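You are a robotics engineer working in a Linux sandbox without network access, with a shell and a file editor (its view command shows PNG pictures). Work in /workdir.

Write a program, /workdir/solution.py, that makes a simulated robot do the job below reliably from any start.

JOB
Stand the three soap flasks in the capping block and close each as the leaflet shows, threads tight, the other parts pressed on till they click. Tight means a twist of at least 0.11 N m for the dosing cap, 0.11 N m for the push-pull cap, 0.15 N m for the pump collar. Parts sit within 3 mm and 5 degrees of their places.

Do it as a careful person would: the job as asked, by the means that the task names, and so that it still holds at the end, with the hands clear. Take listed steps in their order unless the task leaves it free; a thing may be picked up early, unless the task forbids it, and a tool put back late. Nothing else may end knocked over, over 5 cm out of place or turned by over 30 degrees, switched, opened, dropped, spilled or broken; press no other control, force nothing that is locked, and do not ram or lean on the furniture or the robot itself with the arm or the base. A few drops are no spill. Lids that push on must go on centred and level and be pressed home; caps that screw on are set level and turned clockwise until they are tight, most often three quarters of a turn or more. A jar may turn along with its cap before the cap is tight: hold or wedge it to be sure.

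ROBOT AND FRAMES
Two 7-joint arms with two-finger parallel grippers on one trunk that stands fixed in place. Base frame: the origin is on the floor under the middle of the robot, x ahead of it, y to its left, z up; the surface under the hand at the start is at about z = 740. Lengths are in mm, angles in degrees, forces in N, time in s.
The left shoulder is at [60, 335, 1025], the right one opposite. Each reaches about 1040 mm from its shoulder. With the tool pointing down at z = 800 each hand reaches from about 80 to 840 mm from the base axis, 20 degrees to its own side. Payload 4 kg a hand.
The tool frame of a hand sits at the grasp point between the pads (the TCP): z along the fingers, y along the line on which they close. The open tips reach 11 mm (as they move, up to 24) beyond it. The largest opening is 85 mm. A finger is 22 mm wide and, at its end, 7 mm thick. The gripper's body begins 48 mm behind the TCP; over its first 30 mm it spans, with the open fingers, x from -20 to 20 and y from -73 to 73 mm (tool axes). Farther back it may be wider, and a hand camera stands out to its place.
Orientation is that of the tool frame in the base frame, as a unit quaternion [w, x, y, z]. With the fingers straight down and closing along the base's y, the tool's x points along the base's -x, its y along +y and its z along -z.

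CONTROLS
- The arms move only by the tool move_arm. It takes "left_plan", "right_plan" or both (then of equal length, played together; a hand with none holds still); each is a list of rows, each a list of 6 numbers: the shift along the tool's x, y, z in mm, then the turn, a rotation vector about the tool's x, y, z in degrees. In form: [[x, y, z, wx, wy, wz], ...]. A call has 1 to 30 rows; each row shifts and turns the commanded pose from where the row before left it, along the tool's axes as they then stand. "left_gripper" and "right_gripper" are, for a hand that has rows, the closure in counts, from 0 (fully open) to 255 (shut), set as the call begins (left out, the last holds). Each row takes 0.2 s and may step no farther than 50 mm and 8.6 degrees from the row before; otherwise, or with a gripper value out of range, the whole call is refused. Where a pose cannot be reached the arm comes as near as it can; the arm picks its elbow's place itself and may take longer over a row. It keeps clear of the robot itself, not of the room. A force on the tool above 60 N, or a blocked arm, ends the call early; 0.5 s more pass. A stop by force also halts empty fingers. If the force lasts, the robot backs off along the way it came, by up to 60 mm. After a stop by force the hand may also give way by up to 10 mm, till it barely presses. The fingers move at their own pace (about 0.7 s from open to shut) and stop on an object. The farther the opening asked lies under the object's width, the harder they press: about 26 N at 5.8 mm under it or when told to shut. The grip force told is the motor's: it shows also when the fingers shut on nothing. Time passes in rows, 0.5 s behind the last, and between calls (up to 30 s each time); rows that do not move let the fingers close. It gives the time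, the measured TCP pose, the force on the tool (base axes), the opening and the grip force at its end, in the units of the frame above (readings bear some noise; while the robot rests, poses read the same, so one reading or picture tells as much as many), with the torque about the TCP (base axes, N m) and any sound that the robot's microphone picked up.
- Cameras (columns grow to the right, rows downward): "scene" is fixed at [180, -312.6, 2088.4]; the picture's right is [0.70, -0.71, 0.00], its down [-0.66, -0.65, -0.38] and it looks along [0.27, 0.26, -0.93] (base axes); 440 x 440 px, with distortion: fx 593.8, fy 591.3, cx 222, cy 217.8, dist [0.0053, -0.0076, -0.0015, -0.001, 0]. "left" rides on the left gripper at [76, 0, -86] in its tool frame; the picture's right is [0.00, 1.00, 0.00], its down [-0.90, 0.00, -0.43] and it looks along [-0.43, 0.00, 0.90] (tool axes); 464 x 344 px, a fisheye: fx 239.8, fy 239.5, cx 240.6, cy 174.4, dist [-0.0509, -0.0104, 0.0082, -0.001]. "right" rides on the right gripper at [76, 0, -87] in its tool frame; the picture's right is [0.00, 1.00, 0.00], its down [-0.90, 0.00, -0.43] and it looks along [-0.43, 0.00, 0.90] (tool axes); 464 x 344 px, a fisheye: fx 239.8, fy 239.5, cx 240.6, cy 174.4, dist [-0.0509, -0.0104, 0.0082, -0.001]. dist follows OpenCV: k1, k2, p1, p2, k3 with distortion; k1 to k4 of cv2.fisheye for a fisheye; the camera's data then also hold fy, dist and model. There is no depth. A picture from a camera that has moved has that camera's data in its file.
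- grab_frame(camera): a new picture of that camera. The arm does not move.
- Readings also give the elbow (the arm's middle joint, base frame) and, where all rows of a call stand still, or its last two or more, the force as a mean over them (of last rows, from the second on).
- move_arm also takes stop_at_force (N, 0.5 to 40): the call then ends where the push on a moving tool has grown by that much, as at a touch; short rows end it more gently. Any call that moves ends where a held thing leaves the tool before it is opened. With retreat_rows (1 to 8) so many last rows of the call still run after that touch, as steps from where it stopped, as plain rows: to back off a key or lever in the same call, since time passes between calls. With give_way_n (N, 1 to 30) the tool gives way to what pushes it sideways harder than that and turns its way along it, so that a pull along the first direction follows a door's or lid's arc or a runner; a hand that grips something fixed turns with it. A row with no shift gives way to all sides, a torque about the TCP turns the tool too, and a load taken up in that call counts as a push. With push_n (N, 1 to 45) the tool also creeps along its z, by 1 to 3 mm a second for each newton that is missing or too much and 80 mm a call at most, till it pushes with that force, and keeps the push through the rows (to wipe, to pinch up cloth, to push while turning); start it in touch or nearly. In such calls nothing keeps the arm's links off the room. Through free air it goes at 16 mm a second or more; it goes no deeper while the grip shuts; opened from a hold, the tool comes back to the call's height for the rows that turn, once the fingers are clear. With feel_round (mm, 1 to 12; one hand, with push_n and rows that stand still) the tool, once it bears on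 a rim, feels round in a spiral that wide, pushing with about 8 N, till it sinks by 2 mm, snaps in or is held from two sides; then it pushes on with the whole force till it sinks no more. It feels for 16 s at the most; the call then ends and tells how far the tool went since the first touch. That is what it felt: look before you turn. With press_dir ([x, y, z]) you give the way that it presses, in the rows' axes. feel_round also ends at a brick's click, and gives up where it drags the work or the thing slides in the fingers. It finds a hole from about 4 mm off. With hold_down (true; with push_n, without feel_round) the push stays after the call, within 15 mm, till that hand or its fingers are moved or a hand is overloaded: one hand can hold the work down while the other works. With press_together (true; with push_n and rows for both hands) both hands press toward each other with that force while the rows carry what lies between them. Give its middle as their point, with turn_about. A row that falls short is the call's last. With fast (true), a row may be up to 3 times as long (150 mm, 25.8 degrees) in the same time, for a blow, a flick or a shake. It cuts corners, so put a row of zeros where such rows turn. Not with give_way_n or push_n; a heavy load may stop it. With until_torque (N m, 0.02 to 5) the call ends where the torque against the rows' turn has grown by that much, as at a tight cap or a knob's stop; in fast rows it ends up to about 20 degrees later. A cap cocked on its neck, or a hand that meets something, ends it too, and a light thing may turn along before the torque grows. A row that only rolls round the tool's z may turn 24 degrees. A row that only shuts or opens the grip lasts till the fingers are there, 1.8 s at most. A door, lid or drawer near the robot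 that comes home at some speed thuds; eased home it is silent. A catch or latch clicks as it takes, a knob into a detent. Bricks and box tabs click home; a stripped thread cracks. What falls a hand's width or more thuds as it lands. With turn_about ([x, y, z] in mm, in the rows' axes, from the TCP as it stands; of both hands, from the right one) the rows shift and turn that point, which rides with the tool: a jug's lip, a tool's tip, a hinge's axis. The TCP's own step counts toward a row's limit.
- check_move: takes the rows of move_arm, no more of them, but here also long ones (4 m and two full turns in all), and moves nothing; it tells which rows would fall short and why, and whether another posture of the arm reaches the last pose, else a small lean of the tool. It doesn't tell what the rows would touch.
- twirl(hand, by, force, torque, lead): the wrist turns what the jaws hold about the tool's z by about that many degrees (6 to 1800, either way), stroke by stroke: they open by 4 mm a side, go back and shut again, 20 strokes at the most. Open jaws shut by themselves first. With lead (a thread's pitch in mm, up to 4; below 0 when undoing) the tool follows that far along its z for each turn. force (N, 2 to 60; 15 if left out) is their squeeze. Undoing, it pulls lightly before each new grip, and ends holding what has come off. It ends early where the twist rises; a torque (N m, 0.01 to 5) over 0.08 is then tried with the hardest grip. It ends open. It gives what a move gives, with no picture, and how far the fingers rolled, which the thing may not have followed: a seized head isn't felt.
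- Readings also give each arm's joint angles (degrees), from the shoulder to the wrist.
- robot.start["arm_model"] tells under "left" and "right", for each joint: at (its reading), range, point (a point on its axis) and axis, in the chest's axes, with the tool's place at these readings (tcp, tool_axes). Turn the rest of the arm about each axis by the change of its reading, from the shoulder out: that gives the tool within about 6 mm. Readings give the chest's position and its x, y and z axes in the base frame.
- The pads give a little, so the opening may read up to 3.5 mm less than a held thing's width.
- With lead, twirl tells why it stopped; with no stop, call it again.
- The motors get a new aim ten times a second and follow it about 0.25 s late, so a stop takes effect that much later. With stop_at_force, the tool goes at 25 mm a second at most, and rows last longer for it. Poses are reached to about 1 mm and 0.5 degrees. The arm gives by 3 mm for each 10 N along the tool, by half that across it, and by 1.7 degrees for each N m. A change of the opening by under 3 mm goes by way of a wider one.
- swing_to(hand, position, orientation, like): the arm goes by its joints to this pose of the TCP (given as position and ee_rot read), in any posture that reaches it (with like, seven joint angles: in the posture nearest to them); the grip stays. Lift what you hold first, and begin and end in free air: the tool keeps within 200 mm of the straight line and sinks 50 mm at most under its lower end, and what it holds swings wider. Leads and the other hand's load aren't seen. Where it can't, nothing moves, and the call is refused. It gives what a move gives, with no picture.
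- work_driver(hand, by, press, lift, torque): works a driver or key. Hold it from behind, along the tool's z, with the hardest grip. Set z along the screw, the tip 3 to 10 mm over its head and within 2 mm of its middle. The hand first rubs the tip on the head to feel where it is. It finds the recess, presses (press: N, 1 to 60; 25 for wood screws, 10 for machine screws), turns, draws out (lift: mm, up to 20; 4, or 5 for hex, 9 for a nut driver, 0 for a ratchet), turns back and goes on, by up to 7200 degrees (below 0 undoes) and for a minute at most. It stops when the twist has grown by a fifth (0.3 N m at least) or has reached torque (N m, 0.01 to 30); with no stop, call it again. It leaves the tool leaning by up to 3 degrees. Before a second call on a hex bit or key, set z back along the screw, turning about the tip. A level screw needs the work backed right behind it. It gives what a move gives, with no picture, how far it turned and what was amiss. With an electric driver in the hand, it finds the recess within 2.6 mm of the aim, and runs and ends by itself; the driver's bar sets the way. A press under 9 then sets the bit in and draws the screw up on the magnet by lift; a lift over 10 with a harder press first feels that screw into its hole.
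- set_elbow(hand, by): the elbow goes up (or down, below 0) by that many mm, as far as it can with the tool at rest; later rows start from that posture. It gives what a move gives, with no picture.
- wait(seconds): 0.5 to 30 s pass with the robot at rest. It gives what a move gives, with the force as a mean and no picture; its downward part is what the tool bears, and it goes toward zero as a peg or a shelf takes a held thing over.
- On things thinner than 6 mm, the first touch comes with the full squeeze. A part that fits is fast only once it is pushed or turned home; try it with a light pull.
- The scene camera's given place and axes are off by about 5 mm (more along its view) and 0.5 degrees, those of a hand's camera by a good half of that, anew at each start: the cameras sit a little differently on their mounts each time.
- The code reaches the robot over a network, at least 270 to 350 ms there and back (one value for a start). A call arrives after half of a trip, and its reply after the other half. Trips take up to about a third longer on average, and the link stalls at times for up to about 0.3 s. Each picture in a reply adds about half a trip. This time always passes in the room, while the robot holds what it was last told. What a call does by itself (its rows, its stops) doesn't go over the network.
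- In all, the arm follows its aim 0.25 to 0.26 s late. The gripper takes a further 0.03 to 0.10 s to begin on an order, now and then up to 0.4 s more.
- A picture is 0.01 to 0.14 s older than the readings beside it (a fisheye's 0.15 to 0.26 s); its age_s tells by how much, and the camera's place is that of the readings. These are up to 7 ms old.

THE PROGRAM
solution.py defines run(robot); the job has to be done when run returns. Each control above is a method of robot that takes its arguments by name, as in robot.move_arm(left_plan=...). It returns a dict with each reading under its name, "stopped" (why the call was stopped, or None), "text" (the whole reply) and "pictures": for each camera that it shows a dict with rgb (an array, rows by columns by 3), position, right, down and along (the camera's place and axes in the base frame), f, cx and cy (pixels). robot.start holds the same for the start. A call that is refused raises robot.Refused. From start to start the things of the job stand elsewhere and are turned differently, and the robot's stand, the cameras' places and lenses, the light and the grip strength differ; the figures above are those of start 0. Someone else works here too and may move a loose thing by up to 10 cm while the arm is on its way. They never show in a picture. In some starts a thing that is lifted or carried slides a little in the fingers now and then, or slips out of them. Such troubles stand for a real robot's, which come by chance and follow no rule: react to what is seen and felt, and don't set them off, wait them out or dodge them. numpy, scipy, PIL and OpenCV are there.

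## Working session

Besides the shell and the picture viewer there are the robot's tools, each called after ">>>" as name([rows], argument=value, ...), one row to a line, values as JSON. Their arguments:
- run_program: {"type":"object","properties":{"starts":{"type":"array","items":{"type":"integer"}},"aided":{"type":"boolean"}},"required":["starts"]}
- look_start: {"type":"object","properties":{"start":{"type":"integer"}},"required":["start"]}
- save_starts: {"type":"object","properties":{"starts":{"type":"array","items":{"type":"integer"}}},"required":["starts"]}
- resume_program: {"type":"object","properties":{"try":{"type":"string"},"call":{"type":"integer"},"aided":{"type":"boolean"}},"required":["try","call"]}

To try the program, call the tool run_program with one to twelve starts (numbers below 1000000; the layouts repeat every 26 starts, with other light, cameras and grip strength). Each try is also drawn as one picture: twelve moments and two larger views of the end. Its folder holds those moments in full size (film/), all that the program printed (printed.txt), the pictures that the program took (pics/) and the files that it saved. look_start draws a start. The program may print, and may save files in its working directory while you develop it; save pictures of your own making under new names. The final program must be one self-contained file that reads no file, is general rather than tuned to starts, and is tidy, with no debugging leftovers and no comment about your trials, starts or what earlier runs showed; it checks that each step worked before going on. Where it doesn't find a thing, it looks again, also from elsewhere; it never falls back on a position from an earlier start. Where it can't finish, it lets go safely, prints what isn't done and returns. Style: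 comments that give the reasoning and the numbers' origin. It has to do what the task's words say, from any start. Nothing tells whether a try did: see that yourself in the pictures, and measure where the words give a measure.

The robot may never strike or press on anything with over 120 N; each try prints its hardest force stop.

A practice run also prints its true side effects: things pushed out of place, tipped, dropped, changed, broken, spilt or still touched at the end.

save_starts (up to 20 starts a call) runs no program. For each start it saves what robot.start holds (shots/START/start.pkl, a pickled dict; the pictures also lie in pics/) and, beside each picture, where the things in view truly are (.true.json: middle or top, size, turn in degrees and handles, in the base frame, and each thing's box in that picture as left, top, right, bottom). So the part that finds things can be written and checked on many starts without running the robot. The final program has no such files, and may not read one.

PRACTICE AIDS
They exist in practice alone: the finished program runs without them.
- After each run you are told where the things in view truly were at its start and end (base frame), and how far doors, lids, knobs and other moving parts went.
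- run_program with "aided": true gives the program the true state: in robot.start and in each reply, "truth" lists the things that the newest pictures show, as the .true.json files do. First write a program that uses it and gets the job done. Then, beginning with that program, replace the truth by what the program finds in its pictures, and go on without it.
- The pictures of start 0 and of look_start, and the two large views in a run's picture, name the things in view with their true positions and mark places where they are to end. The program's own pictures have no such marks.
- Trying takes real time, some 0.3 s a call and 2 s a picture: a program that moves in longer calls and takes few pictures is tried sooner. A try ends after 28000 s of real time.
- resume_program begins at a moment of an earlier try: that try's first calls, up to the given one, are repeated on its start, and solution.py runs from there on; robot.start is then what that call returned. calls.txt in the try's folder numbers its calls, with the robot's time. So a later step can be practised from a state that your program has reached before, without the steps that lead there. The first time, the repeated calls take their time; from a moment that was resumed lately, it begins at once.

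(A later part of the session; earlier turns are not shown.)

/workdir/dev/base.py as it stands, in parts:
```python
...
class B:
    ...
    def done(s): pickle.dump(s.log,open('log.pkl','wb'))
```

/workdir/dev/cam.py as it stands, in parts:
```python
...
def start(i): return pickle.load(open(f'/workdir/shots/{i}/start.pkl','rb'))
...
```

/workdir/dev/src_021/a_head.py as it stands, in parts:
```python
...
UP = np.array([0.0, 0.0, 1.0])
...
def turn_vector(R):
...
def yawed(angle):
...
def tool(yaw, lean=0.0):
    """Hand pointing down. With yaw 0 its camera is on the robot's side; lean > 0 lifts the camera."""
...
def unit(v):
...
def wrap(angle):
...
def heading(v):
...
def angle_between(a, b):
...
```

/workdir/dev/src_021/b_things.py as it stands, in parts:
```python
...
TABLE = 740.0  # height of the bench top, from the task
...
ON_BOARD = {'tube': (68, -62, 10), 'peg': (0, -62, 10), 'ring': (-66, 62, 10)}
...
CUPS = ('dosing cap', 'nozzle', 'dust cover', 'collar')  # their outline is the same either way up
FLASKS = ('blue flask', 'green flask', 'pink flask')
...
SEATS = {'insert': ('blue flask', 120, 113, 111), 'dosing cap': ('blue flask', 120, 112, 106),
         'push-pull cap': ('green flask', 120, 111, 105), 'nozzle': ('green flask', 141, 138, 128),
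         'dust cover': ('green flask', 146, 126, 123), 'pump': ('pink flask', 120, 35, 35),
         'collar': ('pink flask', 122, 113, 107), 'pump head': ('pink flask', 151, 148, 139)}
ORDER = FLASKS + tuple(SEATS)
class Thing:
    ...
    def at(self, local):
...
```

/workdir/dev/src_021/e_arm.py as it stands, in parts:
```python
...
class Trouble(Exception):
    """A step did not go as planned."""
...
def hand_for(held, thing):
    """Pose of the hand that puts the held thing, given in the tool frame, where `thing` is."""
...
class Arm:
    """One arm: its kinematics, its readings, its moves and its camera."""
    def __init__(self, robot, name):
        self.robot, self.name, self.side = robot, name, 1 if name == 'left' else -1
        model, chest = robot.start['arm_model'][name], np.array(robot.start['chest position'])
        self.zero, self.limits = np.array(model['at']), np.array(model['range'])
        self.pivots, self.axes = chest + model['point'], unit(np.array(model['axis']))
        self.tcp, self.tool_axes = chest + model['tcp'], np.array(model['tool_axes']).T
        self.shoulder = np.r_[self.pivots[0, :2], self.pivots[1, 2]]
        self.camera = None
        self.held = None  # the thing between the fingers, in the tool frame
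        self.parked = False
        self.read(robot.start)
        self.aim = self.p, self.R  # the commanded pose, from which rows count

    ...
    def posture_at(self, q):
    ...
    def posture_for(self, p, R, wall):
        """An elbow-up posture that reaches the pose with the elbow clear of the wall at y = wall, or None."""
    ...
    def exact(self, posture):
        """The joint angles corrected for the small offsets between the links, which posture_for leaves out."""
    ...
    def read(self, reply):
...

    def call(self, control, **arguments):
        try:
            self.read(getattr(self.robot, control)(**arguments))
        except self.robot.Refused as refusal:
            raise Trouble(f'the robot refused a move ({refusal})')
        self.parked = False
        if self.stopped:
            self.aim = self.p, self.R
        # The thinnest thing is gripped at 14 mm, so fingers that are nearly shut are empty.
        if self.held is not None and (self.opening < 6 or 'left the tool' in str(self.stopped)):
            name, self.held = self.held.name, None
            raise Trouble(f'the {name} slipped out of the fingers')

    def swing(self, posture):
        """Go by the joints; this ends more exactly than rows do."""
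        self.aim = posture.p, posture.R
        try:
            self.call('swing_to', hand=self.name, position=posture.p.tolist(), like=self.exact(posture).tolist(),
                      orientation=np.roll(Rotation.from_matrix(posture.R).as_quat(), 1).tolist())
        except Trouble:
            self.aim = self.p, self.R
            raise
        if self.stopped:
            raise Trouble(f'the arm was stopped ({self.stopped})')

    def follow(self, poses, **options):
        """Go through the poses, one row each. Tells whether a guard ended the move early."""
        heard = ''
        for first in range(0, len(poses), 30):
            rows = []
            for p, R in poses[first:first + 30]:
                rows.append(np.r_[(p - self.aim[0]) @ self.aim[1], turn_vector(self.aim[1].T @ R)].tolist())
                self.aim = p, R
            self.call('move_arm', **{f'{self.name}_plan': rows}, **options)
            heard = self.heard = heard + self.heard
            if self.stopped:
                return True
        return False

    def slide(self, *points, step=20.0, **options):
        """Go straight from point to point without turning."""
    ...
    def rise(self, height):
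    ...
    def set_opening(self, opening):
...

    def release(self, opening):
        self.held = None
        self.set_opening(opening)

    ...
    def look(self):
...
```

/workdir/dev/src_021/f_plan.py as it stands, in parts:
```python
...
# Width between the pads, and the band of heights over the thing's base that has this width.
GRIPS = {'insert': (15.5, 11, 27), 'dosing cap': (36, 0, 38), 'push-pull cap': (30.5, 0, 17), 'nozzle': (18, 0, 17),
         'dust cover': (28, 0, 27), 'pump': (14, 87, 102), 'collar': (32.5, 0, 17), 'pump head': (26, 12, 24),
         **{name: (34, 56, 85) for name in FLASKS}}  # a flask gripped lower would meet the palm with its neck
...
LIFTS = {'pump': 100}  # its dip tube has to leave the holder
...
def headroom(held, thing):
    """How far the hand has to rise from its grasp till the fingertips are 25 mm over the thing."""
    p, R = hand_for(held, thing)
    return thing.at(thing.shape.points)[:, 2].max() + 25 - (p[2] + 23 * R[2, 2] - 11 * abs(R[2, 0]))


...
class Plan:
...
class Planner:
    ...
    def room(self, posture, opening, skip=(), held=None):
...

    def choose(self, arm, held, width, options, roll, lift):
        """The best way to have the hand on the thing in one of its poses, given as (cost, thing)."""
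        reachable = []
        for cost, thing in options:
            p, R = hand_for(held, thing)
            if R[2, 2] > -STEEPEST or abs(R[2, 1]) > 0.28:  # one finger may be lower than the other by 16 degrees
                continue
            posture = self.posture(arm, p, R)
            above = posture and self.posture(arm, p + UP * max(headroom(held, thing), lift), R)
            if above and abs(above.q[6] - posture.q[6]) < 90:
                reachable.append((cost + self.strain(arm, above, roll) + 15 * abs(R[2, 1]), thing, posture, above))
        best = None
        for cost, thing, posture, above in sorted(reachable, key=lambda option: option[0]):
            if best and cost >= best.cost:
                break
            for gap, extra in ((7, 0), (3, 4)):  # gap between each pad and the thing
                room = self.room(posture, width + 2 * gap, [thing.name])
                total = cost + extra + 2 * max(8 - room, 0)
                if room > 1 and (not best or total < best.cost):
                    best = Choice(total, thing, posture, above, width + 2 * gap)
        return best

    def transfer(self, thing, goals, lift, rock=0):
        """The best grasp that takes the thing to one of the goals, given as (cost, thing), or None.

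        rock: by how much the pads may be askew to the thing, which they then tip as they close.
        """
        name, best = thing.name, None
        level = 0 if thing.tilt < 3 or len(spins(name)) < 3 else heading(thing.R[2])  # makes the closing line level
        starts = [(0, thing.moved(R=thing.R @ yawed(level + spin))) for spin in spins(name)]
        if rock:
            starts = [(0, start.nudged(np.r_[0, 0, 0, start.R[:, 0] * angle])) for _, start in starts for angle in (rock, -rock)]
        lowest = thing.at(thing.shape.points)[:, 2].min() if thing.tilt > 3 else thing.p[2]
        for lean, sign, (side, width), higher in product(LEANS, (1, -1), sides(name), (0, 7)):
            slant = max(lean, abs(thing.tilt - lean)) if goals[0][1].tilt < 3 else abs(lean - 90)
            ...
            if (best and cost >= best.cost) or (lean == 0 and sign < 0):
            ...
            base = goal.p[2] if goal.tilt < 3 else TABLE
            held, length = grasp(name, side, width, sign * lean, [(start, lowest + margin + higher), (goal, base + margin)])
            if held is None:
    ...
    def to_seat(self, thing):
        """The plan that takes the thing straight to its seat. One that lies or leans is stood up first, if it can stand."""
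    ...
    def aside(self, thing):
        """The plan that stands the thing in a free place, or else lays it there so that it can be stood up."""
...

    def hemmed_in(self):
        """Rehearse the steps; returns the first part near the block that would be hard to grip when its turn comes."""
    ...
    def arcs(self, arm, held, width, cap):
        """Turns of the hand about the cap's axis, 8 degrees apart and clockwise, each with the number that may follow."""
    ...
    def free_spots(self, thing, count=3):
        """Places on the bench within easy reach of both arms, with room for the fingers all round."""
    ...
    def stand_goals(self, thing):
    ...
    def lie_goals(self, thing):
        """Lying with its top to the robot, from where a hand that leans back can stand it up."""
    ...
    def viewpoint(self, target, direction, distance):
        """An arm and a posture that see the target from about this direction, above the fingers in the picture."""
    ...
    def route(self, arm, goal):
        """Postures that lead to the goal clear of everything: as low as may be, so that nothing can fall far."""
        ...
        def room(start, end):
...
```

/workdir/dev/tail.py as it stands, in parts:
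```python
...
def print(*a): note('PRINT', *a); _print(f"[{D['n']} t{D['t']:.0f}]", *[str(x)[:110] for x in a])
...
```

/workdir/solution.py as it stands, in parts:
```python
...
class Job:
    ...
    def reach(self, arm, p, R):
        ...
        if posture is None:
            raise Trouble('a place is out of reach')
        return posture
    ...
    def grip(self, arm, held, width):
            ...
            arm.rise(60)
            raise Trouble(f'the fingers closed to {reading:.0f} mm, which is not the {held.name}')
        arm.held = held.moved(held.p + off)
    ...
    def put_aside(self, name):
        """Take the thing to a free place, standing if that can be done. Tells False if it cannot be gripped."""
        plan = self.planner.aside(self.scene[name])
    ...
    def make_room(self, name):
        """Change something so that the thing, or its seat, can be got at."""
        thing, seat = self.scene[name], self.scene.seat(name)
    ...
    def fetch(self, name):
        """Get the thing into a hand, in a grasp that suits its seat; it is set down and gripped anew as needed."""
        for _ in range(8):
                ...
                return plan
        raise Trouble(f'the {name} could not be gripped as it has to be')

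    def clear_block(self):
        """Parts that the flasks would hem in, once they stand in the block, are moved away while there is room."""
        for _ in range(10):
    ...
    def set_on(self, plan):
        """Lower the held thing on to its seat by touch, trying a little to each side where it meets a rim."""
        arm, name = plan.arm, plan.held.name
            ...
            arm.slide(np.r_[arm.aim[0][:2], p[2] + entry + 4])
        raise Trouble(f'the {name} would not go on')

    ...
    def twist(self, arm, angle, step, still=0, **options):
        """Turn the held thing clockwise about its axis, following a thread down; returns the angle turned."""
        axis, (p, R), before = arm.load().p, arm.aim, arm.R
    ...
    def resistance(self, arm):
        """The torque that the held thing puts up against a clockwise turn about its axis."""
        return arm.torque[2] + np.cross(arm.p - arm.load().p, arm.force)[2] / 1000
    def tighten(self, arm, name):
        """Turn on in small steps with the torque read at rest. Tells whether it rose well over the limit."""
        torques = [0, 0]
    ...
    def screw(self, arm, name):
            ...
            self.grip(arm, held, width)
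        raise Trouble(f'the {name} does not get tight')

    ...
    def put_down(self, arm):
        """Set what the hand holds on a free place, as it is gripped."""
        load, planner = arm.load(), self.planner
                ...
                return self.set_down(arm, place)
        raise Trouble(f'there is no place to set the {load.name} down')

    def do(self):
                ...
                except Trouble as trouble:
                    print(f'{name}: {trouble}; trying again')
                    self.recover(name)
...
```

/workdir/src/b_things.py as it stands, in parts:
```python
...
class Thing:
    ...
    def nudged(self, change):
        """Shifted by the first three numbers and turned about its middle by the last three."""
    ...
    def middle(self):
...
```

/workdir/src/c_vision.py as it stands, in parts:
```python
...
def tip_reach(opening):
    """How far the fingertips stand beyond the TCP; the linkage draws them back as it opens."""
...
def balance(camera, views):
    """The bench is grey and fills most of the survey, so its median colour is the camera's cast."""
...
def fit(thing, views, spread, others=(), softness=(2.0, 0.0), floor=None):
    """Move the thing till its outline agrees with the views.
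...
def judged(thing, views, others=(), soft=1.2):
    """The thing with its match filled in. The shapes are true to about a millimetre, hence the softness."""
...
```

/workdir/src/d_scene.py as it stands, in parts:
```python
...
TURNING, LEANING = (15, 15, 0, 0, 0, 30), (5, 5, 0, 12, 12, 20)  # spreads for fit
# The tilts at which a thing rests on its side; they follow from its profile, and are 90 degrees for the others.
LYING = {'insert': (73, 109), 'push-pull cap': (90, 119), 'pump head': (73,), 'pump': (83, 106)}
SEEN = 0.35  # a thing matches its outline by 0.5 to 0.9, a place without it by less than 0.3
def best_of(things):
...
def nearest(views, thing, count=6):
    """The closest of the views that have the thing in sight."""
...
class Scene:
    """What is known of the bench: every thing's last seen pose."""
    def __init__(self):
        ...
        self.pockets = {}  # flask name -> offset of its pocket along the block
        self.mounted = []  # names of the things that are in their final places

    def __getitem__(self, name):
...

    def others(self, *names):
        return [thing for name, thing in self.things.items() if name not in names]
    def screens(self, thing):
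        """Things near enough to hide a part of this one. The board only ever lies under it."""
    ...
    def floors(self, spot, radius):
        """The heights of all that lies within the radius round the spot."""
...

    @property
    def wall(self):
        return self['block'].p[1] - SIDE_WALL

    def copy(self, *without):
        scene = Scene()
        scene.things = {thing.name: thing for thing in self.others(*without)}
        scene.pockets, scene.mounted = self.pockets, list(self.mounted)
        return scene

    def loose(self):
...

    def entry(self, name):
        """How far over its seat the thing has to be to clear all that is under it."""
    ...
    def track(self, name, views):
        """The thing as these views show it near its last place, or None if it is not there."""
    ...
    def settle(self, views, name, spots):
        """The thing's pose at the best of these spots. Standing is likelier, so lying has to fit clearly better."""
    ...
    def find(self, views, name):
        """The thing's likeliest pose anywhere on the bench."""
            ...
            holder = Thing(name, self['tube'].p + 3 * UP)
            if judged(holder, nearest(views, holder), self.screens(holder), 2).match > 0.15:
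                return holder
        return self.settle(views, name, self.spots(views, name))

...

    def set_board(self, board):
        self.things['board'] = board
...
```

```bash
cd /workdir && python - <<'EOF'
p='src/d_scene.py';s=open(p).read()
s=s.replace('''    def set_board(self, board):''','''    def refresh(self, views, suspect):
        """Check every loose thing and find those anew that are gone, and the suspect. Returns their names."""
        names = [name for name in ORDER if name not in self.mounted]
        gone = [name for name in names if name == suspect or not self.track(name, nearest(views, self[name]))]
        for name in gone:
            del self.things[name]
        for name in gone:
            self.things[name] = self.find(views, name)
        if self.next in gone:  # it may have fallen on to its seat
            seat = self.seat(self.next)
            seat = fit(seat, nearest(views, seat), (2, 2, 4, 0, 0, 30), self.screens(seat))
            if seat.match > max(self[self.next].match, SEEN) and self.over_seat(seat):
                self.things[self.next] = seat
        self.set_down -= set(names)
        return gone

    def may_lean(self, thing):
        reach = thing.shape.girth + 1
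        return (len(self.floors(thing.middle, reach)) > 1
                or any(other.distance(thing.middle) < reach for other in self.others(thing.name, 'board')))

    def doubtful(self, thing):
        """Whether distant views are not enough to tell how the thing rests."""
        return thing.tilt > 1 or (thing.name != 'pump' and (thing.match < 0.5 or self.may_lean(thing)))

    def refine(self, name, views):
        """Tell from close views how the thing rests."""
        thing = self.settle(views, name, [self[name].heart])
        if self.may_lean(thing):
            floor = self.floors(thing.middle, thing.shape.girth + 1)[0]
            leaning = fit(thing, views, LEANING, self.screens(thing), (3, 1.5, 0), floor)
            self.debug += leaning,
            if leaning.match > thing.match + 0.03 and angle_between(leaning.R[:, 2], thing.R[:, 2]) > 6:
                thing = leaning
        self.things[name] = self.open_end_down(views, thing) if name in CUPS else thing

    def open_end_down(self, views, cup):
        return cup

    def set_board(self, board):''')
s=s.replace('''        self.mounted = []  # names of the things that are in their final places
''','''        self.mounted = []  # names of the things that are on their seats
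        self.set_down = set()  # names of the things that are known only from where the hand let them go
''')
s=s.replace('''    def entry(self, name):''','''    @property
    def next(self):
        return next((name for name in ORDER if name not in self.mounted), None)

    def over_seat(self, thing):
        """Whether the thing is on its seat, if perhaps not yet pressed or screwed down."""
        off = thing.p - self.seat(thing.name).p
        return thing.tilt < 4 and np.hypot(*off[:2]) < 4 and -3 < off[2] < 13

    def entry(self, name):''')
open(p,'w').write(s)

p='src/e_arm.py';s=open(p).read()
s=s.replace('''        self.held = None  # the thing between the fingers, in the tool frame
''','''        self.held = None  # the thing between the fingers, in the tool frame
''')
a=s.index("    def call(");b=s.index("    def follow(")
s=s[:a]+'''    def call(self, control, **arguments):
        """Every move goes through here, so that a held thing is missed as soon as it slips."""
        opening = self.opening
        self.read(getattr(self.robot, control)(**arguments))
        self.parked = False
        if self.stopped:
            self.aim = self.p, self.R
        if self.held is None:
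            return
        # The thinnest thing is gripped at 14 mm, so fingers that are nearly shut are empty.
        if self.opening < 3 or 'left the tool' in str(self.stopped):
            name, self.held = self.held.name, None
            raise Trouble(f'the {name} slipped out of the fingers')
        if abs(self.opening - opening) > 3:
            raise Trouble(f'the {self.held.name} slid so far that the fingers hold it by another part')

    def swing(self, posture, halvings=2):
        """Go by the joints; this ends more exactly than rows do. A refused swing is tried in two halves."""
        aim, self.aim, q = self.aim, (posture.p, posture.R), self.exact(posture)
        try:
            self.call('swing_to', hand=self.name, position=posture.p.tolist(), like=q.tolist(),
                      orientation=np.roll(Rotation.from_matrix(posture.R).as_quat(), 1).tolist())
        except self.robot.Refused as refusal:
            self.aim = aim
            if not halvings:
                raise Trouble(f'the robot refused a swing ({refusal})')
            self.swing(self.posture_at((self.q + q) / 2), halvings - 1)
            self.swing(posture, halvings - 1)
        if self.stopped or np.linalg.norm(self.force) > 15:
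            self.aim = self.p, self.R
            raise Trouble('the hand has run into something')

'''+s[b:]
s=s.replace('''    def release(self, opening):''','''    def bear_down(self, depth, force):
        """Go down by up to that depth, till the force has grown by that much; the harder the push, the slower."""
        return self.slide(self.aim[0] - UP * depth, step=2 if force < 10 else 1.2, stop_at_force=force)

    def release(self, opening):''')
open(p,'w').write(s)

p='src/f_plan.py';s=open(p).read()
s=s.replace("    return thing.at(thing.shape.points)[:, 2].max() + 25 -","    return thing.top + 25 -")
s=s.replace("        lowest = thing.at(thing.shape.points)[:, 2].min() if thing.tilt > 3 else thing.p[2]\n","")
s=s.replace("(start, lowest + margin + higher)","(start, thing.bottom + margin + higher)")
s=s.replace('''    def choose(self, arm, held, width, options, roll, lift):
        """The best way to have the hand on the thing in one of its poses, given as (cost, thing)."""''','''    def choose(self, arm, held, width, options, roll, lift):
        """The best way to have the hand on the thing in one of its poses, given as (cost, thing).

        With a width of 0 the fingers stay shut.
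        """''')
s=s.replace("for gap, extra in ((7, 0), (3, 4)):  # gap between each pad and the thing","for gap, extra in ((7, 0), (3, 4)) if width else ((0, 0),):  # gap between each pad and the thing")
s=s.replace('''    def hemmed_in(self):''','''    def touch(self, thing, off_middle=np.zeros(3)):
        """The plan that sets the shut fingertips on the thing's top."""
        plans = []
        top = thing.middle + off_middle + UP * (thing.shape.girth if 45 < thing.tilt < 135 else thing.shape.height / 2)
        poses = [(0, Thing(thing.name, top - UP * thing.shape.height, yawed(yaw))) for yaw in range(0, 360, 15)]
        for lean, arm in product((0, 12, -12, 24, -24, 36, 46), self.arms):
            R = tool(0, lean)
            edge = np.array([-11 * np.sign(lean * R[2, 0] * lean), 0, tip_reach(0)])  # the tips' lowest edge
            held = Thing(thing.name, edge - thing.shape.height * R[2], R.T)
            choice = self.choose(arm, held, 0, poses, arm.q[6], 0)
            if choice:
                plans.append(Plan(choice.cost + 0.3 * abs(lean) + 4 * arm.parked, arm, held, 0, choice, None))
        if not plans:
            raise Trouble(f'there is no room to touch the {thing.name}')
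        return min(plans, key=lambda plan: plan.cost)

    def way_out(self, thing):
        """The shift over its floor, 40 mm at most, that gives the fingers the most room all round the thing."""
        others, floor = self.scene.others(thing.name, 'board'), self.scene.floor(thing.middle)
        body = thing.at(thing.shape.points[::3])
        body[:, 2] = np.maximum(body[:, 2], thing.bottom + 5)
        ring = thing.middle + UP * 10 + [yawed(a) @ [thing.shape.girth + 14, 0, 0] for a in range(0, 360, 30)]

        def distance(X):
            return np.min([other.distance(X) for other in others] + [X[:, 1] - self.scene.wall], 0)

        options, least = [], min(distance(body).min(), 1) - 0.5
        for angle in range(0, 360, 15):
            for length in range(3, 41, 2):
                shift = yawed(angle) @ [length, 0, 0]
                if distance(body + shift).min() < least or self.scene.floor(thing.middle + 1.2 * shift) != floor:
                    break
                options.append((np.sum(np.maximum(12 - distance(ring + shift), 0) ** 2) + length, shift))
        if not options:
            raise Trouble(f'the {thing.name} is stuck where it cannot be gripped')
        return min(options, key=lambda option: option[0])[1]

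    def hemmed_in(self):''')
s=s.replace("-11 * np.sign(lean * R[2, 0] * lean)","-11 * np.sign(round(R[2, 0], 3))")
open(p,'w').write(s)
EOF
cat > src/g_job.py <<'EOF'

# ---------------------------------------------------------------- the job

PRESSED = ('insert', 'nozzle', 'dust cover', 'pump head')
TIGHT = {'dosing cap': 0.11, 'push-pull cap': 0.11, 'collar': 0.15}  # from the task
LEAD = 4.0  # pitch of the threads
# Sideways offsets to try in turn where a thing meets a rim; a part goes on from about 2 mm off.
PROBES = [np.zeros(3)] + [yawed(a) @ [r, 0, 0] for r, first in ((1.6, 0), (3.0, 45)) for a in range(first, 360, 90)]
# Poses as (TCP, yaw, lean) from which the cameras see the whole bench from all sides, above the leaflet's top.
SURVEY = {'left': [((560, 250, 1050), 0, -15), ((640, 200, 1060), 90, 0), ((620, 280, 1070), 180, 0), ((630, 290, 1060), 270, 0)],
          'right': [((570, -290, 1050), 0, -12), ((660, -230, 1060), 270, 0), ((620, -130, 1070), 180, 0), ((630, -130, 1060), 90, 0)]}
ELSEWHERE = ((0, 0), (-110, 70), (10, -110))  # shifts of those poses, ahead and outward, for a further look
PARK = {'left': (400, 480, 1070), 'right': (400, -350, 1070)}


class Job:
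    def __init__(self, robot):
        self.arms = [Arm(robot, 'left'), Arm(robot, 'right')]
        self.scene = Scene()
        self.planner = Planner(self.scene, self.arms)
        self.done = []  # names of the steps that are finished and checked
        self.handled = None  # name of the thing that a hand last reached for
        self.turned = 0.0  # how far the cap that is being screwed on has been turned

    # ---- moving

    def reach(self, arm, p, R):
        posture = self.planner.posture(arm, p, R)
        if posture is None:
            raise Trouble('a place is out of reach')
        return posture

    def park_posture(self, arm):
        postures = (arm.posture_for(np.array(PARK[arm.name], float), tool(yaw), -500) for yaw in range(0, 360, 15))
        return min(filter(None, postures), key=lambda posture: abs(posture.q[6] - arm.q[6]))

    def park(self, arm):
        if not arm.parked:
            for via in self.planner.route(arm, self.park_posture(arm)):
                arm.swing(via)
            arm.parked = True

    def travel(self, arm, posture):
        self.park(self.arms[arm is self.arms[0]])
        for via in self.planner.route(arm, posture):
            arm.swing(via)

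    # ---- looking

    def overview(self, ahead, outward):
        """Pictures of the whole bench by both hands, which keep off the nearest place that the side wall can have."""
        views = []
        for arm in self.arms:
            postures = [arm.posture_for(np.add(p, [ahead, outward * arm.side, 0.0]), tool(yaw, lean), -500)
                        for p, yaw, lean in SURVEY[arm.name]]
            arm.set_opening(85)
            own = []
            for posture in sorted(filter(None, postures), key=lambda posture: -posture.q[6] * np.sign(arm.q[6])):
                arm.swing(posture)
                own.append(arm.look())
            arm.swing(self.park_posture(arm))
            arm.parked = True
            if not self.scene.things:
                balance(arm.camera, own)
            views += own
        return views

    def survey(self):
        """Find everything, from more places if anything is missing."""
        for arm in self.arms:
            arm.rise(max(1050 - arm.p[2], 1))
        views = []
        for shift in ELSEWHERE:
            views += self.overview(*shift)
            self.scene.survey(views)
            missing = [thing.name for thing in self.scene.others('leaflet', *ON_BOARD) if thing.match < 0.25]
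            if not missing:
                break
        else:
            raise Trouble(f'nowhere to be seen: {", ".join(missing)}')
        for name in ORDER:
            if self.scene.doubtful(self.scene[name]):
                self.examine(name)

    def search(self):
        """Look over the bench again after something was not as expected."""
        for arm in self.arms:
            self.park(arm)
        views = []
        for shift in ELSEWHERE:
            views += self.overview(*shift)
            moved = self.scene.refresh(views, self.handled)
            for name in moved:
                thing = self.scene[name]
                # A cup that has been dropped may stand on its head, which only a close look tells.
                if thing.match > 0.15 and (name in CUPS or self.scene.doubtful(thing)) and not self.scene.on_seat(name):
                    self.examine(name)
            missing = [name for name in moved if self.scene[name].match < SEEN]
            if not missing:
                return
        raise Trouble(f'nowhere to be seen: {", ".join(missing)}')

    def close_ups(self, thing, directions):
        views = []
        for direction in directions:
            arm, posture = self.planner.viewpoint(thing.middle, direction, 180 + thing.shape.height)
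            arm.set_opening(85)
            self.travel(arm, posture)
            views.append(arm.look())
        return views

    def examine(self, name):
        """Look at a thing from above and from three sides; if it lies, two of them are its ends."""
        thing = self.scene[name]
        first = heading(thing.R[:, 2]) if 45 < thing.tilt < 135 else 90
        sides = sorted((first, first + 180, first + 90 * np.sign(wrap(first))), key=lambda angle: angle % 360)
        self.scene.refine(name, self.close_ups(thing, [yawed(angle) @ [1, 0, 0.8] for angle in sides] + [UP]))

    # ---- picking and placing

    def sight(self, plan):
        """Bring the hand over the thing and look. Returns its pose, turned about its axis as the plan has it."""
        arm, pick, name = plan.arm, plan.pick, plan.held.name
        self.handled = name
        arm.set_opening(pick.opening)
        self.travel(arm, pick.above)
        was, now = self.scene[name], self.scene.track(name, [arm.look()])
        if now is None:
            raise Trouble(f'the {name} is not where it was')
        # One view is less exact than a survey, but more exact than the place where a hand let go.
        trust = 0.8 if name in self.scene.set_down else 0.3
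        return pick.thing.nudged(trust * np.r_[now.middle - was.middle, turn_vector(now.R @ was.R.T)])

    def take_hold(self, arm, held, width, thing):
        """From above, go down round the thing and grip it."""
        p, R = hand_for(held, thing)
        clear = headroom(held, thing)
        arm.swing(self.reach(arm, p + UP * (clear - 15), R))
        if arm.slide(p, step=4, stop_at_force=5):
            arm.rise(clear)
            raise Trouble(f'the fingers met something on the way down to the {thing.name}')
        self.grip(arm, held, width)

    def pick(self, plan):
        thing = self.sight(plan)
        self.take_hold(plan.arm, plan.held, plan.width, thing)
        plan.arm.rise(max(headroom(plan.held, thing), LIFTS.get(thing.name, 0)))

    def grip(self, arm, held, width):
        off = (arm.aim[0] - arm.p) @ arm.R * [1, 0, 1]  # the pads centre it between them, but not along them
        arm.set_opening(0)
        if abs(arm.opening - width) > 3.5:  # the pads give by that much at most, says the task
            reading = arm.opening
            arm.release(max(width, reading) + 8)
            arm.rise(60)
            raise Trouble(f'the fingers closed to {reading:.0f} mm, which is not the {held.name}')
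        arm.held = held.moved(held.p + off)

    def check_load(self, arm):
        """See whether the held thing has slid down in the fingers, and allow for it."""
        load, view = arm.load(), arm.look()
        drops = (0, 12, 24, 36) if load.name in FLASKS else (0,)
        seen = best_of([fit(load.moved(load.p - UP * drop), [view], (0, 0, 10, 0, 0, 0), softness=(3, 1.5)) for drop in drops])
        if seen.match > SEEN and load.p[2] - seen.p[2] > 4:
            arm.held = arm.held.moved((seen.p - arm.p) @ arm.R)

    def let_go(self, arm, opening):
        held, thing = arm.held, arm.load()
        self.scene.things[thing.name] = thing
        arm.release(opening)
        arm.rise(headroom(held, thing))

    def set_down(self, arm, place):
        """Put the held thing on the bench, or the pump into its holder, by touch."""
        thing = place.thing
        height = 25 + (LIFTS.get(thing.name, 0) if thing.tilt < 30 else 0)
        p, R = hand_for(arm.held, thing)
        self.travel(arm, self.reach(arm, p + UP * height, R))
        arm.bear_down(height + 12, 4)
        self.let_go(arm, place.opening)
        self.scene.things[thing.name] = thing
        self.scene.set_down.add(thing.name)

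    def put_down(self, arm):
        """Set what the hand holds on a free place, as it is gripped."""
        self.check_load(arm)
        load, planner = arm.load(), self.planner
        for goals in (planner.stand_goals(load), planner.lie_goals(load)):
            place = planner.choose(arm, arm.held, max(arm.opening, GRIPS[load.name][0]), goals, arm.q[6], 30)
            if place:
                return self.set_down(arm, place)
        raise Trouble(f'there is no place to set the {load.name} down')

    def put_aside(self, name):
        """Take the thing to a free place, standing if that can be done. Tells False if it cannot be gripped."""
        plan, tilt = self.planner.aside(self.scene[name]), self.scene[name].tilt
        if plan:
            self.pick(plan)
            self.set_down(plan.arm, plan.place)
            if tilt > 4:  # it was turned in the air, so it may have toppled
                self.examine(name)
        return bool(plan)

    def fingertips_on(self, thing, off_middle=np.zeros(3)):
        """Touch the thing's top with the shut fingers. Returns the arm and the height of its TCP over that top."""
        plan = self.planner.touch(thing, off_middle)
        arm, touch = plan.arm, plan.pick.posture
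        arm.set_opening(0)
        self.travel(arm, plan.pick.above)
        arm.swing(self.reach(arm, touch.p + UP * 14, touch.R))
        if not arm.bear_down(22, 3):
            arm.rise(35)
            raise Trouble(f'the fingertips do not feel the {thing.name}')
        return arm, touch.p[2] - plan.pick.thing.top

    def drag(self, name):
        """Draw a thing that cannot be gripped to where it has more room."""
        thing = self.scene[name]
        shift, self.handled = self.planner.way_out(thing), name
        arm, _ = self.fingertips_on(thing, unit(shift) * 0.3 * thing.shape.girth)
        arm.slide(arm.aim[0] + shift, step=1.5, push_n=5, press_dir=(-UP @ arm.aim[1]).tolist())
        arm.aim = arm.p, arm.R
        arm.rise(45)
        self.scene.things[name] = thing.moved(thing.p + shift)
        self.examine(name)

    def make_room(self, name):
        """Change something so that the thing, or its seat, can be got at."""
        thing, seat = self.scene[name], self.scene.seat(name)
        # A thing that stands free already gains nothing by being moved, so then its seat is what is hemmed in.
        free = thing.tilt < 4 and any(np.linalg.norm(p - thing.p) < 15 for _, p in self.planner.free_spots(thing))
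        if not free and self.put_aside(name):
            return
        spot = (seat if free else thing).middle
        for other in sorted(self.scene.loose(), key=lambda other: other.distance(spot)):
            if other.name != name and other.distance(spot) < (120 if other.name in FLASKS else 50) and self.put_aside(other.name):
                return
        self.drag(name)

    def fetch(self, name):
        """Get the thing into a hand, in a grasp that suits its seat; it is set down and gripped anew as needed."""
        for _ in range(8):
            plan = self.planner.to_seat(self.scene[name])
            if plan:
                self.pick(plan)
                return plan
            self.make_room(name)
        raise Trouble(f'the {name} could not be gripped as it has to be')

    def clear_block(self):
        """Parts that the flasks would hem in, once they stand in the block, are moved away while there is room."""
        for _ in range(10):
            name = self.planner.hemmed_in()
            if name is None:
                return
            self.make_room(name)

    def set_on(self, arm, seat):
        """Lower the held thing on to its seat by touch, trying a little to each side where it meets a rim."""
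        name, entry = seat.name, self.scene.entry(seat.name)
        miss, rest = (entry, 0) if name in FLASKS else np.subtract(SEATS[name][1:3], SEATS[name][3])
        p, R = hand_for(arm.held, seat)
        self.travel(arm, self.reach(arm, p + UP * (entry + 25), R))
        self.check_load(arm)
        p, R = hand_for(arm.held, seat)

        def height():
            return arm.p[2] - p[2]

        for probe in PROBES:
            arm.swing(self.reach(arm, p + probe + UP * (entry + 5), R))
            if name in PRESSED:
                # The fingers hold about 15 N; the arm gives by 5 mm under that.
                arm.bear_down(entry + 20, 14)
                if 'snap' in arm.heard or height() < miss - 5.5:
                    return
            else:
                # At each stop the hand gives way sideways, so going on from there follows a lead-in.
                for _ in range(5):
                    before = height()
                    arm.bear_down(before - rest + 8, 6 if name in FLASKS else 4)
                    if height() < rest + 3 or height() > before - 1:
                        break
                if height() < (miss + rest) / 2:
                    return
            arm.rise(entry + 5 - height())
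        arm.rise(20)
        raise Trouble(f'the {name} would not go on')

    def press_home(self, name):
        """Press a part that sits on its seat with the fingertips, which can push harder than they can hold."""
        home = self.scene.seat(name).top
        arm, over = self.fingertips_on(self.scene[name])
        clicked = False
        for force in (22, 36):
            if not clicked:
                arm.bear_down(25, force)
                clicked = 'snap' in arm.heard
        proud = arm.p[2] - over - home
        arm.rise(35)
        # A part that has not clicked stands 3 mm proud or more.
        if not clicked and abs(proud) > 2:
            raise Trouble(f'the {name} does not click')
        return arm

    # ---- turning

    def twist(self, arm, angle, step, still=0, **options):
        """Turn the held thing clockwise about its axis, following a thread down; returns the angle turned."""
        axis, (p, R), before = arm.load().p, arm.aim, arm.R
        angles = np.linspace(0, angle, int(np.ceil(abs(angle) / step)) + 1)[1:]
        poses = [(axis + yawed(-a) @ (p - axis) - UP * LEAD * a / 360, yawed(-a) @ R) for a in angles]
        arm.follow(poses + poses[-1:] * still, **options)
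        return angle / 2 + float(wrap(heading(before[:, 1]) - heading(arm.R[:, 1]) - angle / 2))

    def resistance(self, arm):
        """The torque that the held thing puts up against a clockwise turn about its axis."""
        return arm.torque[2] + np.cross(arm.p - arm.load().p, arm.force)[2] / 1000

    def tighten(self, arm, name):
        """Turn on in small steps with the torque read at rest. Tells whether it rose well over the limit."""
        torques = [0, 0]
        for _ in range(10):
            self.turned += self.twist(arm, 2, 1, still=2)
            torques.append(self.resistance(arm))
            if torques[-1] > 2 * TIGHT[name] or min(torques[-3:]) > 1.25 * TIGHT[name]:
                return True
        return False

    def regrip(self, last, cap, arm, held, start):
        """Grip the cap at the start of a stroke. `last` is the arm that has just let go of it, if any."""
        width, p_start = GRIPS[cap.name][0], cap.p - start.R @ held.p
        if arm is last and abs(arm.R[2, 2] - start.R[2, 2]) < 0.01:
            back = (heading(start.R[:, 1]) - heading(arm.R[:, 1]) + 20) % 360 - 20
            (p, R), angles = arm.aim, np.linspace(0, back, int(abs(back) / 8) + 2)[1:]
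            arm.follow([(cap.p + yawed(a) @ (p - cap.p), yawed(a) @ R) for a in angles])
            arm.swing(self.reach(arm, p_start, start.R))
            self.grip(arm, held, width)
        else:
            if last:
                last.rise(headroom(held, cap))
            arm.set_opening(width + 12)
            self.travel(arm, self.reach(arm, p_start + UP * headroom(held, cap), start.R))
            self.take_hold(arm, held, width, cap.moved(R=start.R @ held.R))

    def screw(self, arm, name):
        """Screw the cap down, stroke by stroke. `arm` is the one that holds it on its thread, if any."""
        width, home = GRIPS[name][0], self.scene.seat(name).p[2]
        rest = home + SEATS[name][2] - SEATS[name][3]
        rows = min(self.planner.arcs(arm, arm.held, width, arm.load())[1][0] - 3, 24) if arm else 0
        strokes = None
        while self.turned < 1000:
            if rows > 0:
                self.turned += self.twist(arm, 8 * rows, 8, until_torque=0.15)
                if arm.stopped and self.tighten(arm, name):
                    # The flask has turned along to the walls of its pocket; this brings it back to the middle.
                    self.twist(arm, -5.5, 2, still=1)
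                    if self.turned < 270:  # the task's three quarters of a turn
                        raise Trouble(f'the {name} binds before it is down')
                    return self.let_go(arm, width + 12)
            cap = arm.load() if arm else self.scene[name]
            cap = self.scene.things[name] = Thing(name, np.r_[cap.p[:2], max(rest - LEAD * self.turned / 360, home)])
            if arm:
                arm.release(width + 12)
            strokes = strokes or self.planner.strokes(cap)
            self.regrip(arm, cap, *strokes[:3])
            arm, rows = strokes[0], strokes[3]
        raise Trouble(f'the {name} does not get tight')

    def aim_spout(self, arm):
        """Turn the pump head, which is free on its stem, till its spout points as the leaflet shows."""
        name = 'pump head'
        for _ in range(4):
            head = self.confirm(arm, name)
            error = float(wrap(heading(head.R[:, 0]) - heading(self.scene.seat(name).R[:, 0])))
            if abs(error) < 2.5:  # half of what the task allows
                return
            head = self.scene[name] = self.scene[name].moved(R=head.R)
            plan = self.planner.transfer(head, [(0, head.nudged(np.r_[0, 0, 0, 0, 0, -np.clip(error, -60, 60)]))], 0)
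            if plan is None:
                break
            arm = plan.arm
            arm.set_opening(plan.pick.opening)
            self.travel(arm, plan.pick.above)
            self.take_hold(arm, plan.held, plan.width, head)
            self.twist(arm, np.clip(error, -60, 60), 3, still=1)
            self.let_go(arm, plan.pick.opening)
        raise Trouble('the spout does not point the right way')

    # ---- the steps

    def confirm(self, arm, name):
        """The thing as it is seen on its seat, from where the hand is or else from two sides."""
        thing = self.scene[name]
        seen = (arm and self.scene.track(name, [arm.look()])
                or self.scene.track(name, self.close_ups(thing, [yawed(angle) @ [1, 0, 1] for angle in (135, 225)])))
        if not seen:
            self.scene.mounted.remove(name)
            raise Trouble(f'the {name} is not seen on its seat')
        return seen

    def mount(self, name):
        """One step of the leaflet. After a mishap it goes on from whatever state the thing is in."""
        arm, clicked, scene = None, False, self.scene
        if name not in scene.mounted:
            self.turned = 0.0
            if not scene.on_seat(name):
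                if name in FLASKS:
                    self.clear_block()
                plan = self.fetch(name)
                arm = plan.arm
                self.set_on(arm, plan.place.thing)
                clicked = 'snap' in arm.heard
            scene.mounted.append(name)
        if name in TIGHT:
            self.screw(arm, name)
        elif arm:
            self.let_go(arm, plan.place.opening)
        if name in PRESSED and not clicked:
            arm = self.press_home(name)
        scene[name] = scene[name].moved(np.r_[scene[name].p[:2], scene.seat(name).p[2]])
        if name == 'pump head':
            self.aim_spout(arm)
        elif name not in TIGHT:  # for a cap, the torque and the number of turns are the proof
            self.confirm(arm, name)

    def free_hands(self):
        for arm in self.arms:
            if arm.held and arm.held.name in self.scene.mounted:
                self.let_go(arm, arm.opening + 12)
            elif arm.held:
                self.put_down(arm)

    def do(self):
        self.survey()
        for name in ORDER:
            for attempt in range(6):
                try:
                    if attempt:
                        self.free_hands()
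                        self.search()
                    self.mount(name)
                    self.done.append(name)
                    break
                except Trouble as trouble:
                    print(f'{name}: {trouble}')
            else:
                return

    def withdraw(self):
        """Leave nothing in the fingers and take the hands clear."""
        try:
            self.free_hands()
        except Trouble:
            for arm in self.arms:
                if arm.held:  # lower it on to whatever is under it
                    arm.bear_down(arm.load().bottom - TABLE + 10, 4)
                    self.let_go(arm, arm.opening + 12)
        for arm in self.arms:
            self.park(arm)


def run(robot):
    job = Job(robot)
    for stage in (job.do, job.withdraw):
        try:
            stage()
        except (Trouble, robot.Refused) as trouble:
            print(trouble)
    undone = [name for name in ORDER if name not in job.done]
    print(f'Not done: {", ".join(undone)}.' if undone else 'The three flasks stand in the block and are closed.')
EOF
python - <<'EOF'
p='/workdir/src/d_scene.py';s=open(p).read()
s=s.replace('''    def others(self, *names):''','''    def __setitem__(self, name, thing):
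        self.things[name] = thing

    def others(self, *names):''')
s=s.replace('''    def over_seat(self, thing):
        """Whether the thing is on its seat, if perhaps not yet pressed or screwed down."""
        off = thing.p - self.seat(thing.name).p
        return thing.tilt < 4 and np.hypot(*off[:2]) < 4 and -3 < off[2] < 13
''','''    def on_seat(self, name):
        """Whether the thing is on its seat, if perhaps not yet pressed or screwed down."""
        off = self[name].p - self.seat(name).p
        return name == self.next and self[name].tilt < 4 and np.hypot(*off[:2]) < 4 and -3 < off[2] < 13
''')
s=s.replace('''            seat = fit(seat, nearest(views, seat), (2, 2, 4, 0, 0, 30), self.screens(seat))
            if seat.match > max(self[self.next].match, SEEN) and self.over_seat(seat):
                self.things[self.next] = seat
''','''            seat = fit(seat, nearest(views, seat), (0, 0, 4, 0, 0, 30), self.screens(seat))
            if seat.match > max(self[self.next].match, SEEN):
                self[self.next] = seat
''')
s=s.replace('''            if judged(holder, nearest(views, holder), self.screens(holder), 2).match > 0.15:
                return holder''','''            if judged(holder, nearest(views, holder), self.screens(holder), 2).match > 0.15:
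                holder.match = 1.0  # its place is known from the board, so a faint sight of it is enough
                return holder''')
import re
s=re.sub(r"self\.things\[([^\]]+)\] = (?!thing\n\n    def others)",r"self[\1] = ",s)
open(p,'w').write(s)
p='/workdir/src/g_job.py';s=open(p).read()
s=re.sub(r"self\.scene\.things\[([^\]]+)\] = ",r"self.scene[\1] = ",s)
open(p,'w').write(s)
EOF
grep -n "things\[" src/*.py
```

```text
src/d_scene.py:31:        return self.things[name]
src/d_scene.py:34:        self.things[name] = thing
src/d_scene.py:237:            del self.things[name]
src/f_plan.py:215:            future.scene.things[name] = future.scene.seat(name)
```

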